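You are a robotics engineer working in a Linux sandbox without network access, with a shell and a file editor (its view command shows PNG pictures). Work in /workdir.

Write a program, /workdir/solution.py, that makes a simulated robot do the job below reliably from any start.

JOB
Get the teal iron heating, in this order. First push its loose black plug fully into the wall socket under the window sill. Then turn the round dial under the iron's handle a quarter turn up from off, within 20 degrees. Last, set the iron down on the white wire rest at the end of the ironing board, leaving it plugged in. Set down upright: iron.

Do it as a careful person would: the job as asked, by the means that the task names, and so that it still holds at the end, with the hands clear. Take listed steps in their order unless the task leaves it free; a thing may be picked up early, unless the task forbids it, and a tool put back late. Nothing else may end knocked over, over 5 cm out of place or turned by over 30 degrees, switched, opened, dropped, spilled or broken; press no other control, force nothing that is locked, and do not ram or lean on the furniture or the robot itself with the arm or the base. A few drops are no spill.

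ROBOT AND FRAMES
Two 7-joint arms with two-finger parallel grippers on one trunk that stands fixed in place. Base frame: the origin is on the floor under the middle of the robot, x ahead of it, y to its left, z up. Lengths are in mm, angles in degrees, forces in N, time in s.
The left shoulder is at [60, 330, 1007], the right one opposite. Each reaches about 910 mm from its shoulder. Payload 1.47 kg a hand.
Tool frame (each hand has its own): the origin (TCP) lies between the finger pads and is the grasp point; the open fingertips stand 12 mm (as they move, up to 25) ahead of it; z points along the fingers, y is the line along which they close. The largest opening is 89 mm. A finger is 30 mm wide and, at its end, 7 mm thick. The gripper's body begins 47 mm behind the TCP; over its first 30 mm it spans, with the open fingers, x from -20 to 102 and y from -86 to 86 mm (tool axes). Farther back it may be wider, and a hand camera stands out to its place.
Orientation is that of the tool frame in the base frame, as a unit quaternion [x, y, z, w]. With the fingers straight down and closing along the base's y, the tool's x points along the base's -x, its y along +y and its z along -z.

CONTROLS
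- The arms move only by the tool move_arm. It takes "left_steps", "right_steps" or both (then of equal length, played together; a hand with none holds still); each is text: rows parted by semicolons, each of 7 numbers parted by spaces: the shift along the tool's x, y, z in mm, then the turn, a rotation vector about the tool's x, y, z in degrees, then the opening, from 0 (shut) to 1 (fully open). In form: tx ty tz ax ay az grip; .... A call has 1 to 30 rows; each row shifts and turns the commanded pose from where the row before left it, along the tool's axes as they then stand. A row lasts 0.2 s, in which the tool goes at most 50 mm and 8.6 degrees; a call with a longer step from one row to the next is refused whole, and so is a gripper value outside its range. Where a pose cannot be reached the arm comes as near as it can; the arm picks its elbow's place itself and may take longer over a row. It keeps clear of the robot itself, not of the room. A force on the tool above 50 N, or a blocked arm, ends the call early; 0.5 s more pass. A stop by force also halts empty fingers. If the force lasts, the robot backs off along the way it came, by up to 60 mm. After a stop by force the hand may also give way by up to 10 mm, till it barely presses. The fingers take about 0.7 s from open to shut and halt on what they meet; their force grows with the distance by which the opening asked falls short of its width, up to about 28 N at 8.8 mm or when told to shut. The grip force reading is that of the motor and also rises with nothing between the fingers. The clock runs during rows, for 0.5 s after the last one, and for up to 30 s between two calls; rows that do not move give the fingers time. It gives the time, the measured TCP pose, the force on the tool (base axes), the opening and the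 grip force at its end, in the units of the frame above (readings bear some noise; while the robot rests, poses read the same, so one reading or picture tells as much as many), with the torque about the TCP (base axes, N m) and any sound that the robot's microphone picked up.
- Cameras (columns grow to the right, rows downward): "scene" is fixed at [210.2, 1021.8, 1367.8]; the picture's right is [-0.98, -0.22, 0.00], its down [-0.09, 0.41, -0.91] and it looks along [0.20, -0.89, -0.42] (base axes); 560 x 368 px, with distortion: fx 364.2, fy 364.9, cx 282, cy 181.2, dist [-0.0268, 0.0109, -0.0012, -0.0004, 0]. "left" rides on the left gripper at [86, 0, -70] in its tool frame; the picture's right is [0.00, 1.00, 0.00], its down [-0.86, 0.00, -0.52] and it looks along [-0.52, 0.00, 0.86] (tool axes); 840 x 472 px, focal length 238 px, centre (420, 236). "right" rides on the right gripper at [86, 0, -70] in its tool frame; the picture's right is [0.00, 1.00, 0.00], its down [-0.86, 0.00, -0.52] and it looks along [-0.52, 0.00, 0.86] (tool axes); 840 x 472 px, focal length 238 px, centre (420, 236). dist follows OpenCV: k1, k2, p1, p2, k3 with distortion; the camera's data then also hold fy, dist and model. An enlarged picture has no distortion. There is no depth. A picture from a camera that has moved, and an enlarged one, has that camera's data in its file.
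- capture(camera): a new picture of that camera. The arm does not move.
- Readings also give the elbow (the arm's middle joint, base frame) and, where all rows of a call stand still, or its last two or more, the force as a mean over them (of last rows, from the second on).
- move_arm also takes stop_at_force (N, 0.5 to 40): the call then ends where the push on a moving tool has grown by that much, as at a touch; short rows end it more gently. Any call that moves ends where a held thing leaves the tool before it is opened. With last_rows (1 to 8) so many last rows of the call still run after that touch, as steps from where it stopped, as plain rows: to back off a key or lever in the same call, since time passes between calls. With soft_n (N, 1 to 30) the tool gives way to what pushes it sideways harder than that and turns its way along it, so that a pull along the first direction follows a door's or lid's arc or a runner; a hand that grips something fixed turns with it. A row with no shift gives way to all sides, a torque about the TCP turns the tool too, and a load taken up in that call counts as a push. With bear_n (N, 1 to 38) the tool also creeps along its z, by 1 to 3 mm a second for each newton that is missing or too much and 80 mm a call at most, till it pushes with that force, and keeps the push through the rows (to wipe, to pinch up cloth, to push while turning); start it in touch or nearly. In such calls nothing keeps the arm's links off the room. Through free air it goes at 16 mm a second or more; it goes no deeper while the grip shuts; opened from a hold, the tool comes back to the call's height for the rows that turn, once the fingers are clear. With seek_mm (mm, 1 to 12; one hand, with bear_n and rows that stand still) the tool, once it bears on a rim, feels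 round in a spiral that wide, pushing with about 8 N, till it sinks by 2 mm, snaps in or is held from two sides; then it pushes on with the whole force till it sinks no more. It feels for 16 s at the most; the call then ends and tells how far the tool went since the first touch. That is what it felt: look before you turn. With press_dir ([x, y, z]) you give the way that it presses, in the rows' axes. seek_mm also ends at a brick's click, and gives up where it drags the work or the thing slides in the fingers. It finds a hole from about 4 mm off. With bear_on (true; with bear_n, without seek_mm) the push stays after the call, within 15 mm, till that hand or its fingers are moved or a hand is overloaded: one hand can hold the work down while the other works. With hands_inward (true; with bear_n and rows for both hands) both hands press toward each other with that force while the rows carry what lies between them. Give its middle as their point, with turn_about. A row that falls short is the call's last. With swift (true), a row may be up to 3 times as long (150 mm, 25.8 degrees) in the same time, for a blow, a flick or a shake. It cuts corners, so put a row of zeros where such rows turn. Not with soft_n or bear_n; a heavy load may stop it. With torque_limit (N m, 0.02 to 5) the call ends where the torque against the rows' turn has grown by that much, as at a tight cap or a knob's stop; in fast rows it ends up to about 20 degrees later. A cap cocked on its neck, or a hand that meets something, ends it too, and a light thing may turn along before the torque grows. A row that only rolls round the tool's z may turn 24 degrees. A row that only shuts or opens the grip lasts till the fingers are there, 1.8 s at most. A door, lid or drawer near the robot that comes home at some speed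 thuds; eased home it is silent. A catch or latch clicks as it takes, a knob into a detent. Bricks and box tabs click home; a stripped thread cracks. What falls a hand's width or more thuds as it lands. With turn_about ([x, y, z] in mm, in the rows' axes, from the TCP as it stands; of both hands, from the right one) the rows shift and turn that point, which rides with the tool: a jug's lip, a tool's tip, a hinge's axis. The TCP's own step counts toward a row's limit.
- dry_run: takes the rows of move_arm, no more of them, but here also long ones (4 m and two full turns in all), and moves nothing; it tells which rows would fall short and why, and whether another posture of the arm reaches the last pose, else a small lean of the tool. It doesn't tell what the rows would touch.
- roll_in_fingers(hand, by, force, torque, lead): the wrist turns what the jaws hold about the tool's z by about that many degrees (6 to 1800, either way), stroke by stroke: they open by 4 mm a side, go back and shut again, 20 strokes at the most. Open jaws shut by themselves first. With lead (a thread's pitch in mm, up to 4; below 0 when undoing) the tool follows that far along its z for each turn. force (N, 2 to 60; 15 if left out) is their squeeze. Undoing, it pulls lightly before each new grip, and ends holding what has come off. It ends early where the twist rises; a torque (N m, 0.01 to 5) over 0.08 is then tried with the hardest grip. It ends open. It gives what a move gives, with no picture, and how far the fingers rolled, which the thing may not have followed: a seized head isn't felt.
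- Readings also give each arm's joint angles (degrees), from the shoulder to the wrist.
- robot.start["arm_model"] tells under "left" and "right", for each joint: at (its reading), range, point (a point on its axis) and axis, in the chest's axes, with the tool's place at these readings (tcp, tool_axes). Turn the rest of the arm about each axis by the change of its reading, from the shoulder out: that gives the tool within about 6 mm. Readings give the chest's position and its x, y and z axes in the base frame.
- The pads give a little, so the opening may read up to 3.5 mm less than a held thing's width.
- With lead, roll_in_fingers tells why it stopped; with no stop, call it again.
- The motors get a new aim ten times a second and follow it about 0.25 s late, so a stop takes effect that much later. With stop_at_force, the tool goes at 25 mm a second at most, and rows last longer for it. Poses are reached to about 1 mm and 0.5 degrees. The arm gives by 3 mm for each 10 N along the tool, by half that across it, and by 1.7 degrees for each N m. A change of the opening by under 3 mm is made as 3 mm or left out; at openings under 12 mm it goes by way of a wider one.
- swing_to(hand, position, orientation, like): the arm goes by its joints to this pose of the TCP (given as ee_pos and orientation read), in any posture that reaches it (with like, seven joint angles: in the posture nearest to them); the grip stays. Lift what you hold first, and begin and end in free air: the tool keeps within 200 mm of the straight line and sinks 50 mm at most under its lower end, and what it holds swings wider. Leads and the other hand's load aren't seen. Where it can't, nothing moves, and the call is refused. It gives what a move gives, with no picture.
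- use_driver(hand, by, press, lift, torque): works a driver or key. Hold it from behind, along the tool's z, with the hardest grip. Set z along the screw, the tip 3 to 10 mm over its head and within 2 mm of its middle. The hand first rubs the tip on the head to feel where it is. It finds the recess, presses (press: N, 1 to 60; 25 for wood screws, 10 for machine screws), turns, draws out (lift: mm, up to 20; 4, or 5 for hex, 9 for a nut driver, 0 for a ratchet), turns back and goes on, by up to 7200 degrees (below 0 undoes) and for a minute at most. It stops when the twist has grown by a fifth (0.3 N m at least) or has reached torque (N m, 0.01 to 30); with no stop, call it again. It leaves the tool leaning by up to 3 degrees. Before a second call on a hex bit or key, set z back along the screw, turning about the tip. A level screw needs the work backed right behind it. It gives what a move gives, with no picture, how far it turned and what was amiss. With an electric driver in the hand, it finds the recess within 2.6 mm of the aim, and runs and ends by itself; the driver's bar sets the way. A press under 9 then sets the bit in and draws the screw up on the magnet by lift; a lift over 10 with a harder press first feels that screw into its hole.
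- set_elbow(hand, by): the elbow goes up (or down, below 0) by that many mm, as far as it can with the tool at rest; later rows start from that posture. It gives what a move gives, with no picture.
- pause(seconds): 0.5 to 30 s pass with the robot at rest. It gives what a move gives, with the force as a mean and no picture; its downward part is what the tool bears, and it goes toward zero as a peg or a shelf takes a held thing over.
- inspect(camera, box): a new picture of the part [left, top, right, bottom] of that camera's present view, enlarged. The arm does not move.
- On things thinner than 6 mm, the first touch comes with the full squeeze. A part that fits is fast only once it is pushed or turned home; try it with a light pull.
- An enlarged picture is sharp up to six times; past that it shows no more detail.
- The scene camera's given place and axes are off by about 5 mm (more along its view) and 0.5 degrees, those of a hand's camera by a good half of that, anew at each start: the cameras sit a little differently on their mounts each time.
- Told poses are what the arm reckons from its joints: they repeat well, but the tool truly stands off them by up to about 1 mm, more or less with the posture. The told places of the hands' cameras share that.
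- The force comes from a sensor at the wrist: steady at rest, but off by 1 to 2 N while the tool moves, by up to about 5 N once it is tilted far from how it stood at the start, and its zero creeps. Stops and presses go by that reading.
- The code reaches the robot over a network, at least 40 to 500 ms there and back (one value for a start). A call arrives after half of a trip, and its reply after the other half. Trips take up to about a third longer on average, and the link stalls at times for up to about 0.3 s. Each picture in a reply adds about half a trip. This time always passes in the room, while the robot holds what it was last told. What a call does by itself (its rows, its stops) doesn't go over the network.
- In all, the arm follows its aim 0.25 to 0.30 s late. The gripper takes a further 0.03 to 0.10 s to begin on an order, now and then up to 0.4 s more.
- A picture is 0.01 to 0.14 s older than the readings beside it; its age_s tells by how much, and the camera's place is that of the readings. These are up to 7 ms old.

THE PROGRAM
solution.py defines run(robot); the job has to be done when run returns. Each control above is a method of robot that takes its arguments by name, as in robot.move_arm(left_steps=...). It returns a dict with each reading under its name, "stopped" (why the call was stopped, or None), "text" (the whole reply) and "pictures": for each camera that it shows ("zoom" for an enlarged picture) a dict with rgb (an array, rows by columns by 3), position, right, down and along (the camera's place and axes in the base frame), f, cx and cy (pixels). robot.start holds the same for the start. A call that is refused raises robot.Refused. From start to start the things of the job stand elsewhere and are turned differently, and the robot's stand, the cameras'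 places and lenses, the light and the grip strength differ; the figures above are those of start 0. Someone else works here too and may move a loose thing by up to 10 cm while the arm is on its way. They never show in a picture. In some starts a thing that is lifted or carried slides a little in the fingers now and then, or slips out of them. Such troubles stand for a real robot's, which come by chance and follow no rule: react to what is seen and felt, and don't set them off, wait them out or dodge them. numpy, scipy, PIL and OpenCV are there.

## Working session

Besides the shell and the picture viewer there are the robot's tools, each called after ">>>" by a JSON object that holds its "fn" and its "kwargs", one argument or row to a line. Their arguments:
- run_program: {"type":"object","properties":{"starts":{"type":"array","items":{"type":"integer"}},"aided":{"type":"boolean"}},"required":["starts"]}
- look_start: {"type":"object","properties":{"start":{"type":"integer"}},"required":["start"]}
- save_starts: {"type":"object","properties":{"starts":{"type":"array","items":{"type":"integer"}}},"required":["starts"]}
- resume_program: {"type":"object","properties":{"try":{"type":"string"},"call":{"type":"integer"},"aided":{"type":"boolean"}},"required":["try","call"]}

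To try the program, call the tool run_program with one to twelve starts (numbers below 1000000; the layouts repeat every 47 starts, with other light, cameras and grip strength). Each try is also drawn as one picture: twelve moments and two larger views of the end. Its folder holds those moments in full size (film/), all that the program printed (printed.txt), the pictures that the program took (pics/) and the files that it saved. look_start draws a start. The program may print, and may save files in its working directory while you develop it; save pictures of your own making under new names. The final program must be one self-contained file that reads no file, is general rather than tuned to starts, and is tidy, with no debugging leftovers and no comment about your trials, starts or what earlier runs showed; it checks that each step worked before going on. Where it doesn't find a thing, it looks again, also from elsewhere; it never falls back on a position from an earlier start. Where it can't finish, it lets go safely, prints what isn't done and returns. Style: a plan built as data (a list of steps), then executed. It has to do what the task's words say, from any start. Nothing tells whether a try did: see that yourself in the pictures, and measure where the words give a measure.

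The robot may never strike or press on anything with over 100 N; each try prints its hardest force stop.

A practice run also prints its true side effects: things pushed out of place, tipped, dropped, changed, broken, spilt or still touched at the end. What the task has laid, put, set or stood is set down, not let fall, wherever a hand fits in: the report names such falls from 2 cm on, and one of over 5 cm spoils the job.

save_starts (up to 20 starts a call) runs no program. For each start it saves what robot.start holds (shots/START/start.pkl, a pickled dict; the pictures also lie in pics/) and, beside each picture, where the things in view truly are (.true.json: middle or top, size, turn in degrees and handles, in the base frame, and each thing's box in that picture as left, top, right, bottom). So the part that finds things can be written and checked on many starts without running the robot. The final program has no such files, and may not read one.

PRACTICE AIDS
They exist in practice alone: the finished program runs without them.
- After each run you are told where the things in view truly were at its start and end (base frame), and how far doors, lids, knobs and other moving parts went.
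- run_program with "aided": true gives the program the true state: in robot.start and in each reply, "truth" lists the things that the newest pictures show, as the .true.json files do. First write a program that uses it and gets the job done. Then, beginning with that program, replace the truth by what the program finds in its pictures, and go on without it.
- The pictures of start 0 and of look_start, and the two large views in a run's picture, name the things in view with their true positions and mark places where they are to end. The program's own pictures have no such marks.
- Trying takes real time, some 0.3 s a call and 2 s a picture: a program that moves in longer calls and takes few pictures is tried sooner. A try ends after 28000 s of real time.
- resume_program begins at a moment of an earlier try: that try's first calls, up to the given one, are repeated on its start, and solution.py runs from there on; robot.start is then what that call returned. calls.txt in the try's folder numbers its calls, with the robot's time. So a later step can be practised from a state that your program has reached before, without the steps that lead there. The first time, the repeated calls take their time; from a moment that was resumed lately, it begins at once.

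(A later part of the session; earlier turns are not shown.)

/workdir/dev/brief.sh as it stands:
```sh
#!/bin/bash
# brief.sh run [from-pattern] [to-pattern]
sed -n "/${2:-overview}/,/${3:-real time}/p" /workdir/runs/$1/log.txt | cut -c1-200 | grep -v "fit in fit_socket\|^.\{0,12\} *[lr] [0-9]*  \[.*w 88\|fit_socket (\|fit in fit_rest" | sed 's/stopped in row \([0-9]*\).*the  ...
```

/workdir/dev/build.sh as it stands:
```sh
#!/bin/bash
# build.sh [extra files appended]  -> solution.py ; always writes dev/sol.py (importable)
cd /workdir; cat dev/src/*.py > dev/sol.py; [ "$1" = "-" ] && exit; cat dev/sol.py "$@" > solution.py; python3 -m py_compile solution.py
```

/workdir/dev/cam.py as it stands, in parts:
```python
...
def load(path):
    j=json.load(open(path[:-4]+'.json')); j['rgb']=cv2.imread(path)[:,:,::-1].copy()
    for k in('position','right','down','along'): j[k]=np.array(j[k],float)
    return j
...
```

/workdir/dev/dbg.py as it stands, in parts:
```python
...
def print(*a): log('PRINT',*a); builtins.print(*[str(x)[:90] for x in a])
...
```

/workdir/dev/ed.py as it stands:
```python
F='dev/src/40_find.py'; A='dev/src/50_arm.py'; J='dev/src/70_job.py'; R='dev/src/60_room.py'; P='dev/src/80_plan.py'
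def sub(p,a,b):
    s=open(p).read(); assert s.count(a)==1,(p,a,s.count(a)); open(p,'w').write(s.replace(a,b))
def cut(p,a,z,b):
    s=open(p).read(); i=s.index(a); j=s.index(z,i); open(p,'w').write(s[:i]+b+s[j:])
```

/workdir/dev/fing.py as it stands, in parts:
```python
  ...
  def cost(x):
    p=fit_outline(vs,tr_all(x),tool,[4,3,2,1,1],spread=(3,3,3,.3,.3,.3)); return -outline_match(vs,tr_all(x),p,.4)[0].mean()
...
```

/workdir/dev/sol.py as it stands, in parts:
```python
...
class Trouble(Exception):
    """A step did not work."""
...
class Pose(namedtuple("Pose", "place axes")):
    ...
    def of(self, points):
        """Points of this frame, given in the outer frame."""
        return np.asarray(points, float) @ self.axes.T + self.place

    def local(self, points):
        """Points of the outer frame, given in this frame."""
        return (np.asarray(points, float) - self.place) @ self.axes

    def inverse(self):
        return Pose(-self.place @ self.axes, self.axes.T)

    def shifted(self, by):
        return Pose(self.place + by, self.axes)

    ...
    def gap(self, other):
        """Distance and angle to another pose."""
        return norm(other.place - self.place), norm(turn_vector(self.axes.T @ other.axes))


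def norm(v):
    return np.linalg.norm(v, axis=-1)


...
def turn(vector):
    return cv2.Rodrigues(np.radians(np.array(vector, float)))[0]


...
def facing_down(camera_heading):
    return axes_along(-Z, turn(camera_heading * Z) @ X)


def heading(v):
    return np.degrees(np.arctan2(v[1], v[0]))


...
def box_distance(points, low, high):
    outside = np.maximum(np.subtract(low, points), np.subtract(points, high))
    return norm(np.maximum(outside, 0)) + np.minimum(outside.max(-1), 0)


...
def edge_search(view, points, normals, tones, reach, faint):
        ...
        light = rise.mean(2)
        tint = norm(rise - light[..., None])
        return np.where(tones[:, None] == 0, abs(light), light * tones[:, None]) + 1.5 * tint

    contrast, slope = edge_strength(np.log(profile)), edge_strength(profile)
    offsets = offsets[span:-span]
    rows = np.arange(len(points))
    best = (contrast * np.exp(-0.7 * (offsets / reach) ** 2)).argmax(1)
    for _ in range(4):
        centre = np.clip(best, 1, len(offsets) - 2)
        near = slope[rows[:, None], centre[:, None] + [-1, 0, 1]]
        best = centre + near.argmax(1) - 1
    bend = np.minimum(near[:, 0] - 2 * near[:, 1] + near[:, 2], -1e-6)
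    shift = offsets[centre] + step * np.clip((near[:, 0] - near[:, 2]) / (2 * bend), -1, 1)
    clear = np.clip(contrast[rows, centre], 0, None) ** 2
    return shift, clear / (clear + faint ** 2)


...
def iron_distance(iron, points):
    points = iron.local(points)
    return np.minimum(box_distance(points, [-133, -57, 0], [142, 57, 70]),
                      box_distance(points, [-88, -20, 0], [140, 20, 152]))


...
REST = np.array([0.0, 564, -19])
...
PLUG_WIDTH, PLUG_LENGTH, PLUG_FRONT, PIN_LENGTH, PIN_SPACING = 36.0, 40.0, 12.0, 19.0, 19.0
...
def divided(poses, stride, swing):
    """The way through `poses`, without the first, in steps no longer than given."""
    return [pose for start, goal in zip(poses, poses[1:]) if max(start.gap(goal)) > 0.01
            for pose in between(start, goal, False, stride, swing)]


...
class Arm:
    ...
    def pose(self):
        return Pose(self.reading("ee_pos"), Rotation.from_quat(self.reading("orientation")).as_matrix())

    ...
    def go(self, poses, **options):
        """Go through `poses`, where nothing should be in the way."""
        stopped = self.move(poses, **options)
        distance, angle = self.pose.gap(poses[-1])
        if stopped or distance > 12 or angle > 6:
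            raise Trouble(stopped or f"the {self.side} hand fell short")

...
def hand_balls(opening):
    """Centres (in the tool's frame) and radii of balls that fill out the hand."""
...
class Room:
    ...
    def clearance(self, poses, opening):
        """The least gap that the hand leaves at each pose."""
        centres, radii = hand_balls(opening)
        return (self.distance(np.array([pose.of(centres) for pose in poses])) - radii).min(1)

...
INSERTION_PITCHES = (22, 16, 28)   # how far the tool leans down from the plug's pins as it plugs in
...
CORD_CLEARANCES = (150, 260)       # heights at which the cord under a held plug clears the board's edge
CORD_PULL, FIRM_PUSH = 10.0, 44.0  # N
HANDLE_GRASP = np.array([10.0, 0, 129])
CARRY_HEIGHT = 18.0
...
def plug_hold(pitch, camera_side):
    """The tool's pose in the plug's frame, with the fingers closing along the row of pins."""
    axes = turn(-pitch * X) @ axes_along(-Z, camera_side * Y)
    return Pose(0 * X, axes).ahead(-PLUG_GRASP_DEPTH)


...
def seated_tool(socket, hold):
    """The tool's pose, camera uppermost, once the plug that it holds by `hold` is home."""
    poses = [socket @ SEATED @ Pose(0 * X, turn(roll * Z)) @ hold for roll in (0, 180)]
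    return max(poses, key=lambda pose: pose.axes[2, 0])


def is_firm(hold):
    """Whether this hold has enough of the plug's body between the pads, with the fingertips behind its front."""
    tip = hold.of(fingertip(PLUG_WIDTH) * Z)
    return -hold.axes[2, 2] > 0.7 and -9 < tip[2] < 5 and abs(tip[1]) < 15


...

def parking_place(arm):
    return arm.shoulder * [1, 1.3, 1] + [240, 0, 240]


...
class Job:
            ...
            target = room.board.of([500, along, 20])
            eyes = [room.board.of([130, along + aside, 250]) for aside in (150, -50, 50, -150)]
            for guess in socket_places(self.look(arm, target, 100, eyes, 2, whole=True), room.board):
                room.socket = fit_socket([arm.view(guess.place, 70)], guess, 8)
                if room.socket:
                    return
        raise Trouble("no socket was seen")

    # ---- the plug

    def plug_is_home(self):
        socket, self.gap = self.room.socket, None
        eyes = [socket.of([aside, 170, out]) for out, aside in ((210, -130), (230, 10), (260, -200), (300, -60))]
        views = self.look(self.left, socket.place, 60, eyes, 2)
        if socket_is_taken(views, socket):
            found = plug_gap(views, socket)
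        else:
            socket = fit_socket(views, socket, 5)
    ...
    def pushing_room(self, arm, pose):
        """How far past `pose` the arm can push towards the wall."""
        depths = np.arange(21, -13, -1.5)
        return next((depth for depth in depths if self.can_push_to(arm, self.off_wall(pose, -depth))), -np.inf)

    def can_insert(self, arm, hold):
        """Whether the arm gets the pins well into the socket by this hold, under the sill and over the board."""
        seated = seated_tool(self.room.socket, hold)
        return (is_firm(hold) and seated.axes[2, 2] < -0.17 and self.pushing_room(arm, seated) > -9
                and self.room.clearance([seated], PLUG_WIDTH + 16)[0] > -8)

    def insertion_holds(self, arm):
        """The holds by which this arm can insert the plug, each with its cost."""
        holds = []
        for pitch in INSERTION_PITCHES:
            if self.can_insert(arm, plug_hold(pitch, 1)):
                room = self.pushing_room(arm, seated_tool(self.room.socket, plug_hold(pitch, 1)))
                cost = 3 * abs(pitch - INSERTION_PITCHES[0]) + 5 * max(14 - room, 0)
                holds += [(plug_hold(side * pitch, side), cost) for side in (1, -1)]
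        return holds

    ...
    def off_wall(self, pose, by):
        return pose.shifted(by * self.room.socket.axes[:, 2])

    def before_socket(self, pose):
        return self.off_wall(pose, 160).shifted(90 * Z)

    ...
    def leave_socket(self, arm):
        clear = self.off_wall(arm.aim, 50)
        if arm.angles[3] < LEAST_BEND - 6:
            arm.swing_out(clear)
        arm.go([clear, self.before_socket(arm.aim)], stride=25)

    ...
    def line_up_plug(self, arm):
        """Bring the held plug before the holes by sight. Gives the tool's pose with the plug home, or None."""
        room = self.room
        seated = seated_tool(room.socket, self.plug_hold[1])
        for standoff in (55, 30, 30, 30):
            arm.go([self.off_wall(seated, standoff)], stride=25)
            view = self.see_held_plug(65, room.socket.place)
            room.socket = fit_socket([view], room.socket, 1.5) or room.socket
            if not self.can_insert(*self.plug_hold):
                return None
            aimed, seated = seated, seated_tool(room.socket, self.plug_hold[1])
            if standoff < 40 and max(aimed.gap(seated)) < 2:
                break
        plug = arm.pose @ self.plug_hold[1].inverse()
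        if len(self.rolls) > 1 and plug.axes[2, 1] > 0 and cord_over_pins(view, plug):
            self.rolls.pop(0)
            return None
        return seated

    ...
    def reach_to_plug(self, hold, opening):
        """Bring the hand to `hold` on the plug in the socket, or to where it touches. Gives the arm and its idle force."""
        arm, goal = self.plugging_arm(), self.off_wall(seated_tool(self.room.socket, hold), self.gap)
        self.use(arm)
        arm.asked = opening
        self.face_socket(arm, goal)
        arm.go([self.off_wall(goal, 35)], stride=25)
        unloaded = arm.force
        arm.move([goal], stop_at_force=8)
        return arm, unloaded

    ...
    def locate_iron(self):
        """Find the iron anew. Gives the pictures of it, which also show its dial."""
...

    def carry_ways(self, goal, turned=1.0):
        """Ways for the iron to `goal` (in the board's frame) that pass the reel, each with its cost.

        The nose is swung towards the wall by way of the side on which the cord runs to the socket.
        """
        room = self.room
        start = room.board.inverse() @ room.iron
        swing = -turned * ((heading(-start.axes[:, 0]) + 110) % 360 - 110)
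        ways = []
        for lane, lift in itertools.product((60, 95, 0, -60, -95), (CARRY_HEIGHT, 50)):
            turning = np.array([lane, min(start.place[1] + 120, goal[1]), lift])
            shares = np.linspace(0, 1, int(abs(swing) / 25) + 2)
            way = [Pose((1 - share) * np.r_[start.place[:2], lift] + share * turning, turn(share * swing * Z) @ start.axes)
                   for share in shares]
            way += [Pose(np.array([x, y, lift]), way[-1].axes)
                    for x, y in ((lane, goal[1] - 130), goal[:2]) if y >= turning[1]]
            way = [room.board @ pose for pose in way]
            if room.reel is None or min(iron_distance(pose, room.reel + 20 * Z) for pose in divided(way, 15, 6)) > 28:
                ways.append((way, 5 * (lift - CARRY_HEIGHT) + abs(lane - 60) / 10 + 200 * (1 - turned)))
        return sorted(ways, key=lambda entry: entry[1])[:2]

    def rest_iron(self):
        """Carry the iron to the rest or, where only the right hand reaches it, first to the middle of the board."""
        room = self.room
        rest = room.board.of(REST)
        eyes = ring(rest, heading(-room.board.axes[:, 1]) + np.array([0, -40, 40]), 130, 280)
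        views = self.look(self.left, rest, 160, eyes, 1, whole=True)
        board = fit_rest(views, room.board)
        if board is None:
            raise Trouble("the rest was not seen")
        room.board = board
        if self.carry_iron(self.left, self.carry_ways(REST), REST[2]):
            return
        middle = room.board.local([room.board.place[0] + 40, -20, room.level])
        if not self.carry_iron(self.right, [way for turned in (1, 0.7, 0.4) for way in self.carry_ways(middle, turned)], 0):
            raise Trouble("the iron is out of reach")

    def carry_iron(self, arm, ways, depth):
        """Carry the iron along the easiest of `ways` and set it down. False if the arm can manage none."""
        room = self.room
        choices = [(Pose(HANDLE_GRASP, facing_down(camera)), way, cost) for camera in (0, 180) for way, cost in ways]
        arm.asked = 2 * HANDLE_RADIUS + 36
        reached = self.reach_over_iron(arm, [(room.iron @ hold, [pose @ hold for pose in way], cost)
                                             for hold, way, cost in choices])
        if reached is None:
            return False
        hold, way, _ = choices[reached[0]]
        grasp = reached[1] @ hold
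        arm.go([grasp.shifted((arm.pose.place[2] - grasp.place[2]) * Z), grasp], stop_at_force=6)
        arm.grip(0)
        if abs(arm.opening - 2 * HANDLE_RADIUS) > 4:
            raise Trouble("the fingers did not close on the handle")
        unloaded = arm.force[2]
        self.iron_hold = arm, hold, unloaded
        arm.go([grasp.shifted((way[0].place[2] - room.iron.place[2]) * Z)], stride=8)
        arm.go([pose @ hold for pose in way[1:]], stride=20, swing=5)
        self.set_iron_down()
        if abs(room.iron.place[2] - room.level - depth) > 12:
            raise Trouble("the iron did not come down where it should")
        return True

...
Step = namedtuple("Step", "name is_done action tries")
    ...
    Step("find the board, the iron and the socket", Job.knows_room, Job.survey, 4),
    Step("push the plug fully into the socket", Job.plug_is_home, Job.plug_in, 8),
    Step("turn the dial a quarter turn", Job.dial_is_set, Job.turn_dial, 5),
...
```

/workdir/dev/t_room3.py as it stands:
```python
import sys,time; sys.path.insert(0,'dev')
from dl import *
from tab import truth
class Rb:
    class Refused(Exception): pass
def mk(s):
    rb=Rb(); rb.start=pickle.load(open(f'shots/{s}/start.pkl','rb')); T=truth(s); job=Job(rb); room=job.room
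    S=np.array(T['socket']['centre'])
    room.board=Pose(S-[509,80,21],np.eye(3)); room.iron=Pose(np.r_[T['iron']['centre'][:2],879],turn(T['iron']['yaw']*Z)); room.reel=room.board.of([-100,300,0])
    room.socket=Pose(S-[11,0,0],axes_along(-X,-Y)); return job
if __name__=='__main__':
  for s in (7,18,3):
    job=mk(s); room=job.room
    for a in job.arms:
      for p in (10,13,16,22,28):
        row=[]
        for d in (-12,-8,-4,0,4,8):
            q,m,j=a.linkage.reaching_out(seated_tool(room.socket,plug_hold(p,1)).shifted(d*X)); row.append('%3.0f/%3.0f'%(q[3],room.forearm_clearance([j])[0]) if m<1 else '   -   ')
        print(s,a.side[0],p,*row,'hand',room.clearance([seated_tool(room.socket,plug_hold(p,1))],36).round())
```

View /workdir/runs/025_start18/carry.png

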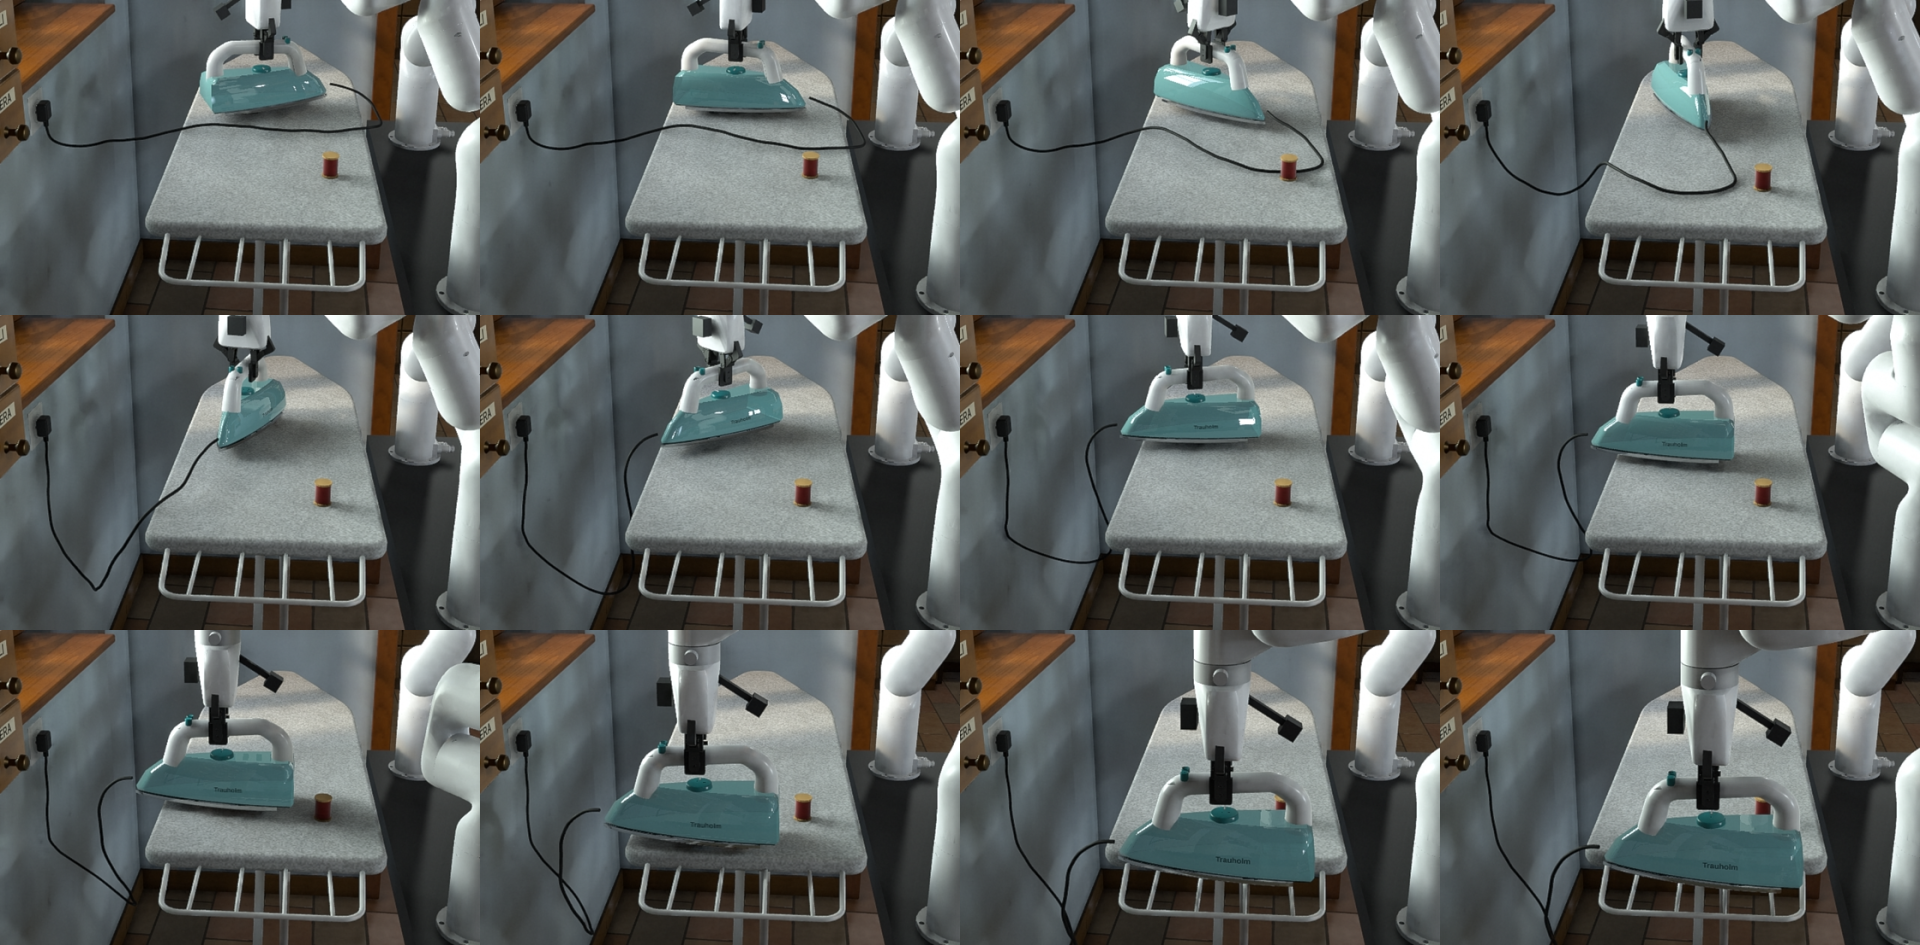

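```bash
cd /workdir && python3 - <<'E'
import sys; sys.path.insert(0,'/workdir/dev')
import pickle,glob
for r in sorted(glob.glob('/workdir/runs/01[78]*/dbg.pkl')):
    V,C=pickle.load(open(r,'rb')); last=None; o=[]
    for n,v in V.items():
        t=v['truth']; cur=(t.get('iron',{}).get('centre',[0,0])[:2],t.get('iron',{}).get('yaw'),t.get('red thread reel',{}).get('centre',[0,0])[:2])
        if cur!=last: o.append('v%d %s'%(n,str(cur).replace('.0','').replace(' ',''))); last=cur
    print(r.split('/')[-2],*o)
E
dev/brief.sh 018_start18 "pick_plug" "insert_plug" | cut -c1-150
```

```text
017_start16 v0 ([438,-185],-64,[300,220])
017_start5 v0 ([415,-108],-19,[300,270]) v23 ([403,535],180,[305,287])
017_start7 v0 ([501,-255],-73,[300,170])
017_start8 v0 ([486,-216],-50,[300,220]) v19 ([486,-217],-50,[300,220]) v23 ([441,-21],-180,[300,220]) v27 ([401,487],-180,[300,220])
018_start1 v0 ([369,-161],6,[250,270]) v12 ([380,-164],5,[272,270])
018_start13 v0 ([354,-136],31,[250,270]) v23 ([347,535],-180,[250,270])
018_start16 v0 ([438,-185],-64,[300,220])
018_start17 v0 ([495,-284],111,[300,220]) v36 ([444,-19],-180,[300,220]) v40 ([404,479],180,[300,220])
018_start18 v0 ([420,-150],19,[300,170]) v12 ([420,-150],19,[292,177]) v15 ([415,-152],20,[292,177]) v28 ([401,435],180,[305,224])
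018_start7 v0 ([501,-255],-73,[300,170])
[34 44] pick_plug left
[36 50]     l 10  [551.8, -0.5, 983.1] J [30, 22, 5, 86, 0, 70, -36] F [0.0, 0.0, 0.0] w 48.4  
[38 50]     fit in pick_plug (v10) marks 0.82 moved (0.52, 0.94) P([552.9, -3.1, 908.0] yaw-160.3 tilt17.6)
[38 50] reach_round_plug left
[39 54]     l 2 {'stop_at_force': 8} [552.4, -1.6, 928.9] J [30, 25, 5, 91, -1, 64, -36] F [0.1, -0.1, 0.0] w 48.4  
[40 56]     l 1  [552.6, -1.6, 929.3] J [30, 25, 5, 91, -1, 63, -36] F [-0.4, 0.3, 2.3] w 35.9  
[41 57]     l 4  [552.2, -2.0, 1008.0] J [30, 23, 5, 80, -1, 76, -36] F [0.0, 0.0, -1.2] w 35.9  
[43 58]   fit_held_plug v11 -> P([552.9, -3.6, 987.2] yaw-160.4 tilt18.6) err [-0.1, 0.5, -0.8] truth [554.0, -7.0, 979.0] -160.0 19
[43 58] insert_plug 
```

```bash
cd /workdir && python3 - <<'E'
import sys; sys.path.insert(0,'dev')
from ed import *
sub(F,'''    return np.minimum(box_distance(points, [-133, -57, 0], [142, 57, 70]),
                      box_distance(points, [-88, -20, 0], [140, 20, 152]))
''','''    boxes = ([-133, -35, 0], [0, 35, 70]), ([-60, -57, 0], [142, 57, 70]), ([-88, -20, 0], [140, 20, 152])
    return np.min([box_distance(points, *box) for box in boxes], 0)
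''')
cut(J,"    def can_insert(self","    def insertion_holds(",'''    def can_insert(self, arm, hold):
        """Whether the arm gets the pins well into the socket by this hold, under the sill and over the board."""
        seated = seated_tool(self.room.socket, hold)
        return (is_firm(hold) and seated.axes[2, 2] < -0.17 and self.pushing_room(arm, seated) > -9
                and self.room.clearance(self.way_in(seated), PLUG_WIDTH + 16).min() > -8)

    def way_in(self, seated):
        return divided([self.before_socket(seated), self.off_wall(seated, LINE_UP), seated], 20, 10)

''')
sub(J,"        return self.off_wall(pose, 160).shifted(90 * Z)","        return self.off_wall(pose, 90).shifted(130 * Z)")
sub(J,"        clear = self.off_wall(arm.aim, 50)","        clear = self.off_wall(arm.aim, LINE_UP)")
sub(J,"        arm.go([clear, self.before_socket(arm.aim)], stride=25)","        arm.go([clear, self.before_socket(arm.aim)], stride=25)")
sub(J,"        for standoff in (55, 30, 30, 30):\n            arm.go([self.off_wall(seated, standoff)], stride=25)","        for _ in range(4):\n            arm.go([self.off_wall(seated, LINE_UP)], stride=25)")
sub(J,"            if standoff < 40 and max(aimed.gap(seated)) < 2:","            if max(aimed.gap(seated)) < 1.2:")
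sub(J,"        arm.go([self.off_wall(goal, 35)], stride=25)","        arm.go([self.off_wall(goal, 20)], stride=25)")
sub(J,"CORD_PULL, FIRM_PUSH","LINE_UP = 35.0                     # how far short of home the plug is lined up with the holes\nCORD_PULL, FIRM_PUSH")
sub(J,"    # ---- the plug\n",'''    def iron_leaves_room(self):
        """Whether the iron stands clear of where the wrist has to go for the socket."""
        way = self.way_in(seated_tool(self.room.socket, plug_hold(min(INSERTION_PITCHES) - 2, 1)))
        centres, radii = hand_balls(PLUG_WIDTH)
        return (iron_distance(self.room.iron, np.array([pose.of(centres) for pose in way])) - radii).min() > 3

    def shift_iron_aside(self):
        self.locate_iron()
        lifted = self.room.iron.shifted(CARRY_HEIGHT * Z)
        ways = [([lifted, lifted.shifted(-100 * self.room.board.axes[:, 1])], 0)]
        if not any(self.carry_iron(arm, ways, 0) for arm in (self.right, self.left)):
            raise Trouble("the iron is out of reach")
        self.overviews = None

    # ---- the plug
''')
sub(P,'''    Step("push the plug fully''','''    Step("make room before the socket", Job.iron_leaves_room, Job.shift_iron_aside, 3),
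    Step("push the plug fully''')
cut(J,"    def carry_ways(self","    def rest_iron(self",'''    def carry_ways(self, goal, cord_margin, turned=1.0):
        """Ways for the iron to `goal` (in the board's frame) that pass the reel, each with its cost.

        The nose is first swung towards the wall, by way of the side on which the cord runs to the socket.
        """
        room = self.room
        start = room.board.inverse() @ room.iron
        swing = -turned * ((heading(-start.axes[:, 0]) + 110) % 360 - 110)
        ways = []
        for back, lane, lift in itertools.product((0, 70, 140), (60, 95, 0, -60, -95), (CARRY_HEIGHT, 50)):
            lifted = Pose(np.r_[start.place[:2], lift], start.axes)
            way = [lifted] + [Pose(lifted.place - back * Y, turn(share * swing * Z) @ start.axes)
                              for share in np.linspace(0, 1, int(abs(swing) / 25) + 2)]
            stages = (lane, way[-1].place[1] + 150), (lane, goal[1] - 130)
            way += [Pose(np.array([x, y, lift]), way[-1].axes) for x, y in stages if way[-1].place[1] < y < goal[1] - 100]
            way = [room.board @ pose for pose in way + [Pose(np.r_[goal[:2], lift], way[-1].axes)]]
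            if room.reel is None or passes_reel(way, room.reel, cord_margin):
                ways.append((way, 5 * (lift - CARRY_HEIGHT) + abs(lane - 60) / 10 + back / 5 + 200 * (1 - turned)))
        return sorted(ways, key=lambda entry: entry[1])[:2]

''')
cut(J,"        if self.carry_iron(self.left, self.carry_ways(REST)","    def carry_iron(self",'''        middle = board.local([board.place[0] + 40, -20, room.level])
        for cord_margin in (55, 0):
            if self.carry_iron(self.left, self.carry_ways(REST, cord_margin), REST[2]):
                return
            ways = [way for turned in (1, 0.7, 0.4) for way in self.carry_ways(middle, cord_margin, turned)]
            if self.carry_iron(self.right, ways, 0):
                return
        raise Trouble("the iron is out of reach")

''')
sub(J,"def parking_place(arm):",'''def passes_reel(way, reel, cord_margin):
    """Whether the iron keeps clear of the reel on this way, and so does the cord that stands out from its nose."""
    poses = divided(way, 15, 6)
    cord = np.array([turn(-bend * Z) @ (-reach * X) for reach in (200, 260, 320) for bend in (0, 15, 30, 45)])
    cord_gaps = [norm((pose.of(cord) - reel)[:, :2]).min() for pose in way[:1] + poses]
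    return (min(iron_distance(pose, reel + 20 * Z) for pose in poses) > 28
            and min(cord_gaps) > min(cord_margin, cord_gaps[0] - 10))


def parking_place(arm):''')
E
dev/build.sh -; cat > dev/t_room5.py <<'E'
import sys; sys.path.insert(0,'dev')
from t_room3 import *
for s in range(20):
    job=mk(s); room=job.room
    way=job.way_in(seated_tool(room.socket,plug_hold(14,1))); c,r=hand_balls(36)
    cl=(iron_distance(room.iron,np.array([p.of(c) for p in way]))-r).min()
    holds=[round(c) for h,c in job.insertion_holds(job.left)[::2]]
    st=room.board.inverse()@room.iron; o=[]
    for arm,goal,ts in ((job.left,REST,(1,)),(job.right,room.board.local([room.board.place[0]+40,-20,879]),(1,.7,.4))):
        ws=[w for t in ts for w in job.carry_ways(goal,55,t)]; best=None
        for cam in (0,180):
            h=Pose(HANDLE_GRASP,facing_down(cam))
            for w,c in ws:
                for cc,_ in room.ways(arm,(room.iron@h).shifted(60*Z),[room.iron@h]+[p@h for p in w]):
                    if best is None or cc+c<best[0]: best=(round(cc+c),round(c),round(norm(w[1].place-w[0].place)))
        o.append((len(ws),best))
    print(s,'iron',st.place[:2].round(),'nose %.0f'%heading(-st.axes[:,0]),'clear %.0f'%cl,holds,o)
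E
python3 dev/t_room5.py
```

```text
0 iron [ 46. -68.] nose -68 clear 76 [0, 18, 18] [(2, (44, 4, 0)), (6, (20, 0, 0))]
1 iron [  19. -131.] nose -174 clear 91 [0, 18, 18] [(2, (181, 4, 0)), (4, (8, 0, 0))]
2 iron [  59. -133.] nose -10 clear 125 [0, 18, 18] [(2, (57, 4, 0)), (6, (11, 0, 0))]
3 iron [  69. -165.] nose -68 clear 97 [92, 96] [(2, None), (6, (70, 0, 0))]
4 iron [ 83. -46.] nose -27 clear 51 [0, 18, 18] [(2, (51, 4, 0)), (6, (16, 0, 0))]
5 iron [ 15. -78.] nose 161 clear 96 [0, 18, 18] [(2, (220, 4, 0)), (6, (13, 0, 0))]
6 iron [  61. -161.] nose -158 clear 83 [0, 18, 18] [(2, None), (4, (112, 60, 0))]
7 iron [ 101. -125.] nose 107 clear 63 [92, 96] [(2, None), (6, (40, 0, 0))]
8 iron [  86. -136.] nose 130 clear 112 [0, 18, 18] [(2, None), (6, (22, 0, 0))]
9 iron [ 35. -25.] nose 23 clear 1 [0, 18, 18] [(2, (64, 4, 0)), (6, (35, 0, 0))]
10 iron [  63. -162.] nose -84 clear 74 [0, 18, 18] [(2, None), (6, (52, 0, 0))]
11 iron [  82. -154.] nose -146 clear 56 [0, 18, 18] [(2, None), (4, (106, 60, 0))]
12 iron [  3. -73.] nose -155 clear 31 [0, 18, 18] [(2, (186, 4, 0)), (4, (47, 0, 0))]
13 iron [   4. -106.] nose -149 clear 53 [0, 18, 18] [(2, (187, 4, 0)), (4, (59, 0, 0))]
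14 iron [  20. -178.] nose 127 clear 181 [0, 18, 18] [(2, (203, 4, 0)), (6, (22, 0, 0))]
15 iron [  34. -170.] nose 138 clear 176 [0, 18, 18] [(2, None), (6, (20, 0, 0))]
16 iron [  38. -105.] nose 116 clear 110 [0, 18, 18] [(2, None), (6, (24, 0, 0))]
17 iron [  95. -204.] nose -69 clear 107 [0, 18, 18] [(2, None), (6, (71, 0, 0))]
18 iron [ 20. -20.] nose -161 clear -14 [92] [(2, None), (4, (108, 14, 70))]
19 iron [ 70. -58.] nose -53 clear 68 [0, 18, 18] [(2, (46, 4, 0)), (6, (16, 0, 0))]
```

```bash
cd /workdir; ls dev/src; wc -l dev/src/*; cat dev/build.sh; cat dev/dbg.py; ls runs | tail -8
```

```text
10_geom.py
20_view.py
30_gripper.py
40_find.py
50_arm.py
60_room.py
70_job.py
80_plan.py
  101 dev/src/10_geom.py
  191 dev/src/20_view.py
   55 dev/src/30_gripper.py
  395 dev/src/40_find.py
  206 dev/src/50_arm.py
  112 dev/src/60_room.py
  704 dev/src/70_job.py
   47 dev/src/80_plan.py
 1811 total
#!/bin/bash
# build.sh [extra files appended]  -> solution.py ; always writes dev/sol.py (importable)
cd /workdir; cat dev/src/*.py > dev/sol.py; [ "$1" = "-" ] && exit; cat dev/sol.py "$@" > solution.py; python3 -m py_compile solution.py


# ================================================================ dev only
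import pickle, time, traceback, builtins
LOG=open('log.txt','w'); STATE={'n':0,'truth':{},'views':{},'t0':time.time()}
def log(*a): builtins.print('[%d %.0f]'%(STATE['n'],STATE.get('clock',0)),*a,file=LOG,flush=True)
def print(*a): log('PRINT',*a); builtins.print(*[str(x)[:90] for x in a])
def r1(v):
    if isinstance(v,Pose): return 'P(%s yaw%.1f tilt%.1f)'%(r1(v.place),heading(v.axes[:,0]),np.degrees(np.arccos(np.clip(v.axes[2,2],-1,1))))
    if isinstance(v,(tuple,list)) and not isinstance(v,Pose): return '('+', '.join(str(r1(x)) for x in v[:4])+')'
    if isinstance(v,(View,Arm)): return getattr(v,'side',None) or 'v%d'%v.n
    if v is None or isinstance(v,(bool,str)): return v
    try: return np.round(v,2 if np.size(v)==1 else 1).tolist()
    except Exception: return '?'
_call=Arm.call
def call(self,control,**k):
    r=_call(self,control,**k); STATE['n']+=1; STATE['clock']=self.readings.get('clock',0)
    for t in r.get('truth') or []: STATE['truth'][t['name']]=t
    if control not in('capture','inspect'):
        opts={a:b for a,b in k.items() if 'steps' not in a and a not in('press_dir','position','orientation','like')}; rows=sum(v.count(';')+1 for a,v in k.items() if 'steps' in a)
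        heard=[l for l in r['text'].split('\n') if l.startswith('heard')]
        if rows>1 or opts or r['stopped'] or heard or abs(self.opening-getattr(self,'_w',0))>2:
            log('   ',self.side[0],rows,opts or '',r1(self.pose.place),'J',self.angles.round().astype(int).tolist(),'F',r1(self.force),'w',self.opening,heard or '',(r['stopped'] or '')[:100])
        self._w=self.opening
    return r
Arm.call=call
_reaches=Arm.reaches
def reaches(self,p):
    ok=_reaches(self,p); STATE['n']+=1
    if not ok: log('    dry no:',self.robot.dry_run(**self.steps(p[:30]))['text'][:200]); STATE['n']+=1
    return ok
Arm.reaches=reaches
_hv=hand_view
def hand_view(picture,correction,opening):
    v=_hv(picture,correction,opening); v.n=len(STATE['views']); STATE['views'][v.n]=dict(picture={k:x for k,x in picture.items() if k!='rgb'},jpg=cv2.imencode('.png',np.asarray(picture['rgb']))[1],correction=tuple(correction),opening=opening,truth=dict(STATE['truth'])); return v
def plain(x):
    if isinstance(x,View): return ('view',x.n)
    if isinstance(x,Pose): return ('pose',x.place,x.axes)
    if isinstance(x,(list,tuple)): return [plain(y) for y in x]
    return None if callable(x) else x
CALLS=[]
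def watch(name,thing=None):
    f=globals()[name]
    def g(*a,**k):
        t=time.time(); r=f(*a,**k); T=STATE['truth'].get(thing,{})
        extra=''
        if thing=='iron plug' and T:
            p=r if isinstance(r,Pose) else r[0] if r and isinstance(r[0],Pose) else None
            if p is not None and name!='plug_gap': extra='err %s'%r1(p.of([0,0,-9.5])-T['centre'])
        log(' ',name,r1(a[0]),'->',r1(r),extra,'truth' if T else '',*[T[k] for k in('centre','yaw','tilt','now') if k in T],'%.1fs'%(time.time()-t))
        CALLS.append((name,plain(a),plain(r),T)); return r
    globals()[name]=g
for n,t in dict(find_iron='iron',find_board=None,find_reel='red thread reel',fit_rest='ironing board iron rest',socket_places='socket',fit_socket='socket',plug_gap='iron plug',plug_places='iron plug',fit_plug='iron plug',fit_held_plug='iron plug',dial_angle='iron heat dial').items(): watch(n,t)
_fo=fit_outline
def fit_outline(*a,**k):
    r=_fo(*a,**k); who=traceback.extract_stack(limit=2)[0].name
    if who in('pick_plug','reach_over_iron','fit_socket','fit_rest'):
        log('    fit in',who,r1(a[0]),'marks %.2f'%r.marks.mean(),'moved',r1(r.pose.gap(a[2])),r1(r.pose)); CALLS.append((who,plain([a[0],a[2]]),plain(r.pose),{}))
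    return r
def traced(name):
    f=getattr(Job,name)
    def g(self,*a,**k):
        log(name,r1(a[0]) if a else ''); return f(self,*a,**k)
    setattr(Job,name,g)
for n in 'reach_round_plug regrasp_plug relay_plug lower_plug line_up_plug lift_cord_over_reel face_socket locate_plug pick_plug lay_plug insert_plug start_pins grip_farther_back push_home press_plug draw_plug locate_iron reach_over_iron carry_iron set_iron_down overview'.split(): traced(n)
_run=run
def run(robot):
    for t in robot.start.get('truth') or []: STATE['truth'][t['name']]=t
    try: _run(robot)
    finally:
        log('real time %.0f'%(time.time()-STATE['t0'])); pickle.dump((STATE['views'],CALLS),open('dbg.pkl','wb'))
018_start7
019_start1
020_start1
021_start7
022_start7
023_start18
024_start7
025_start18
```

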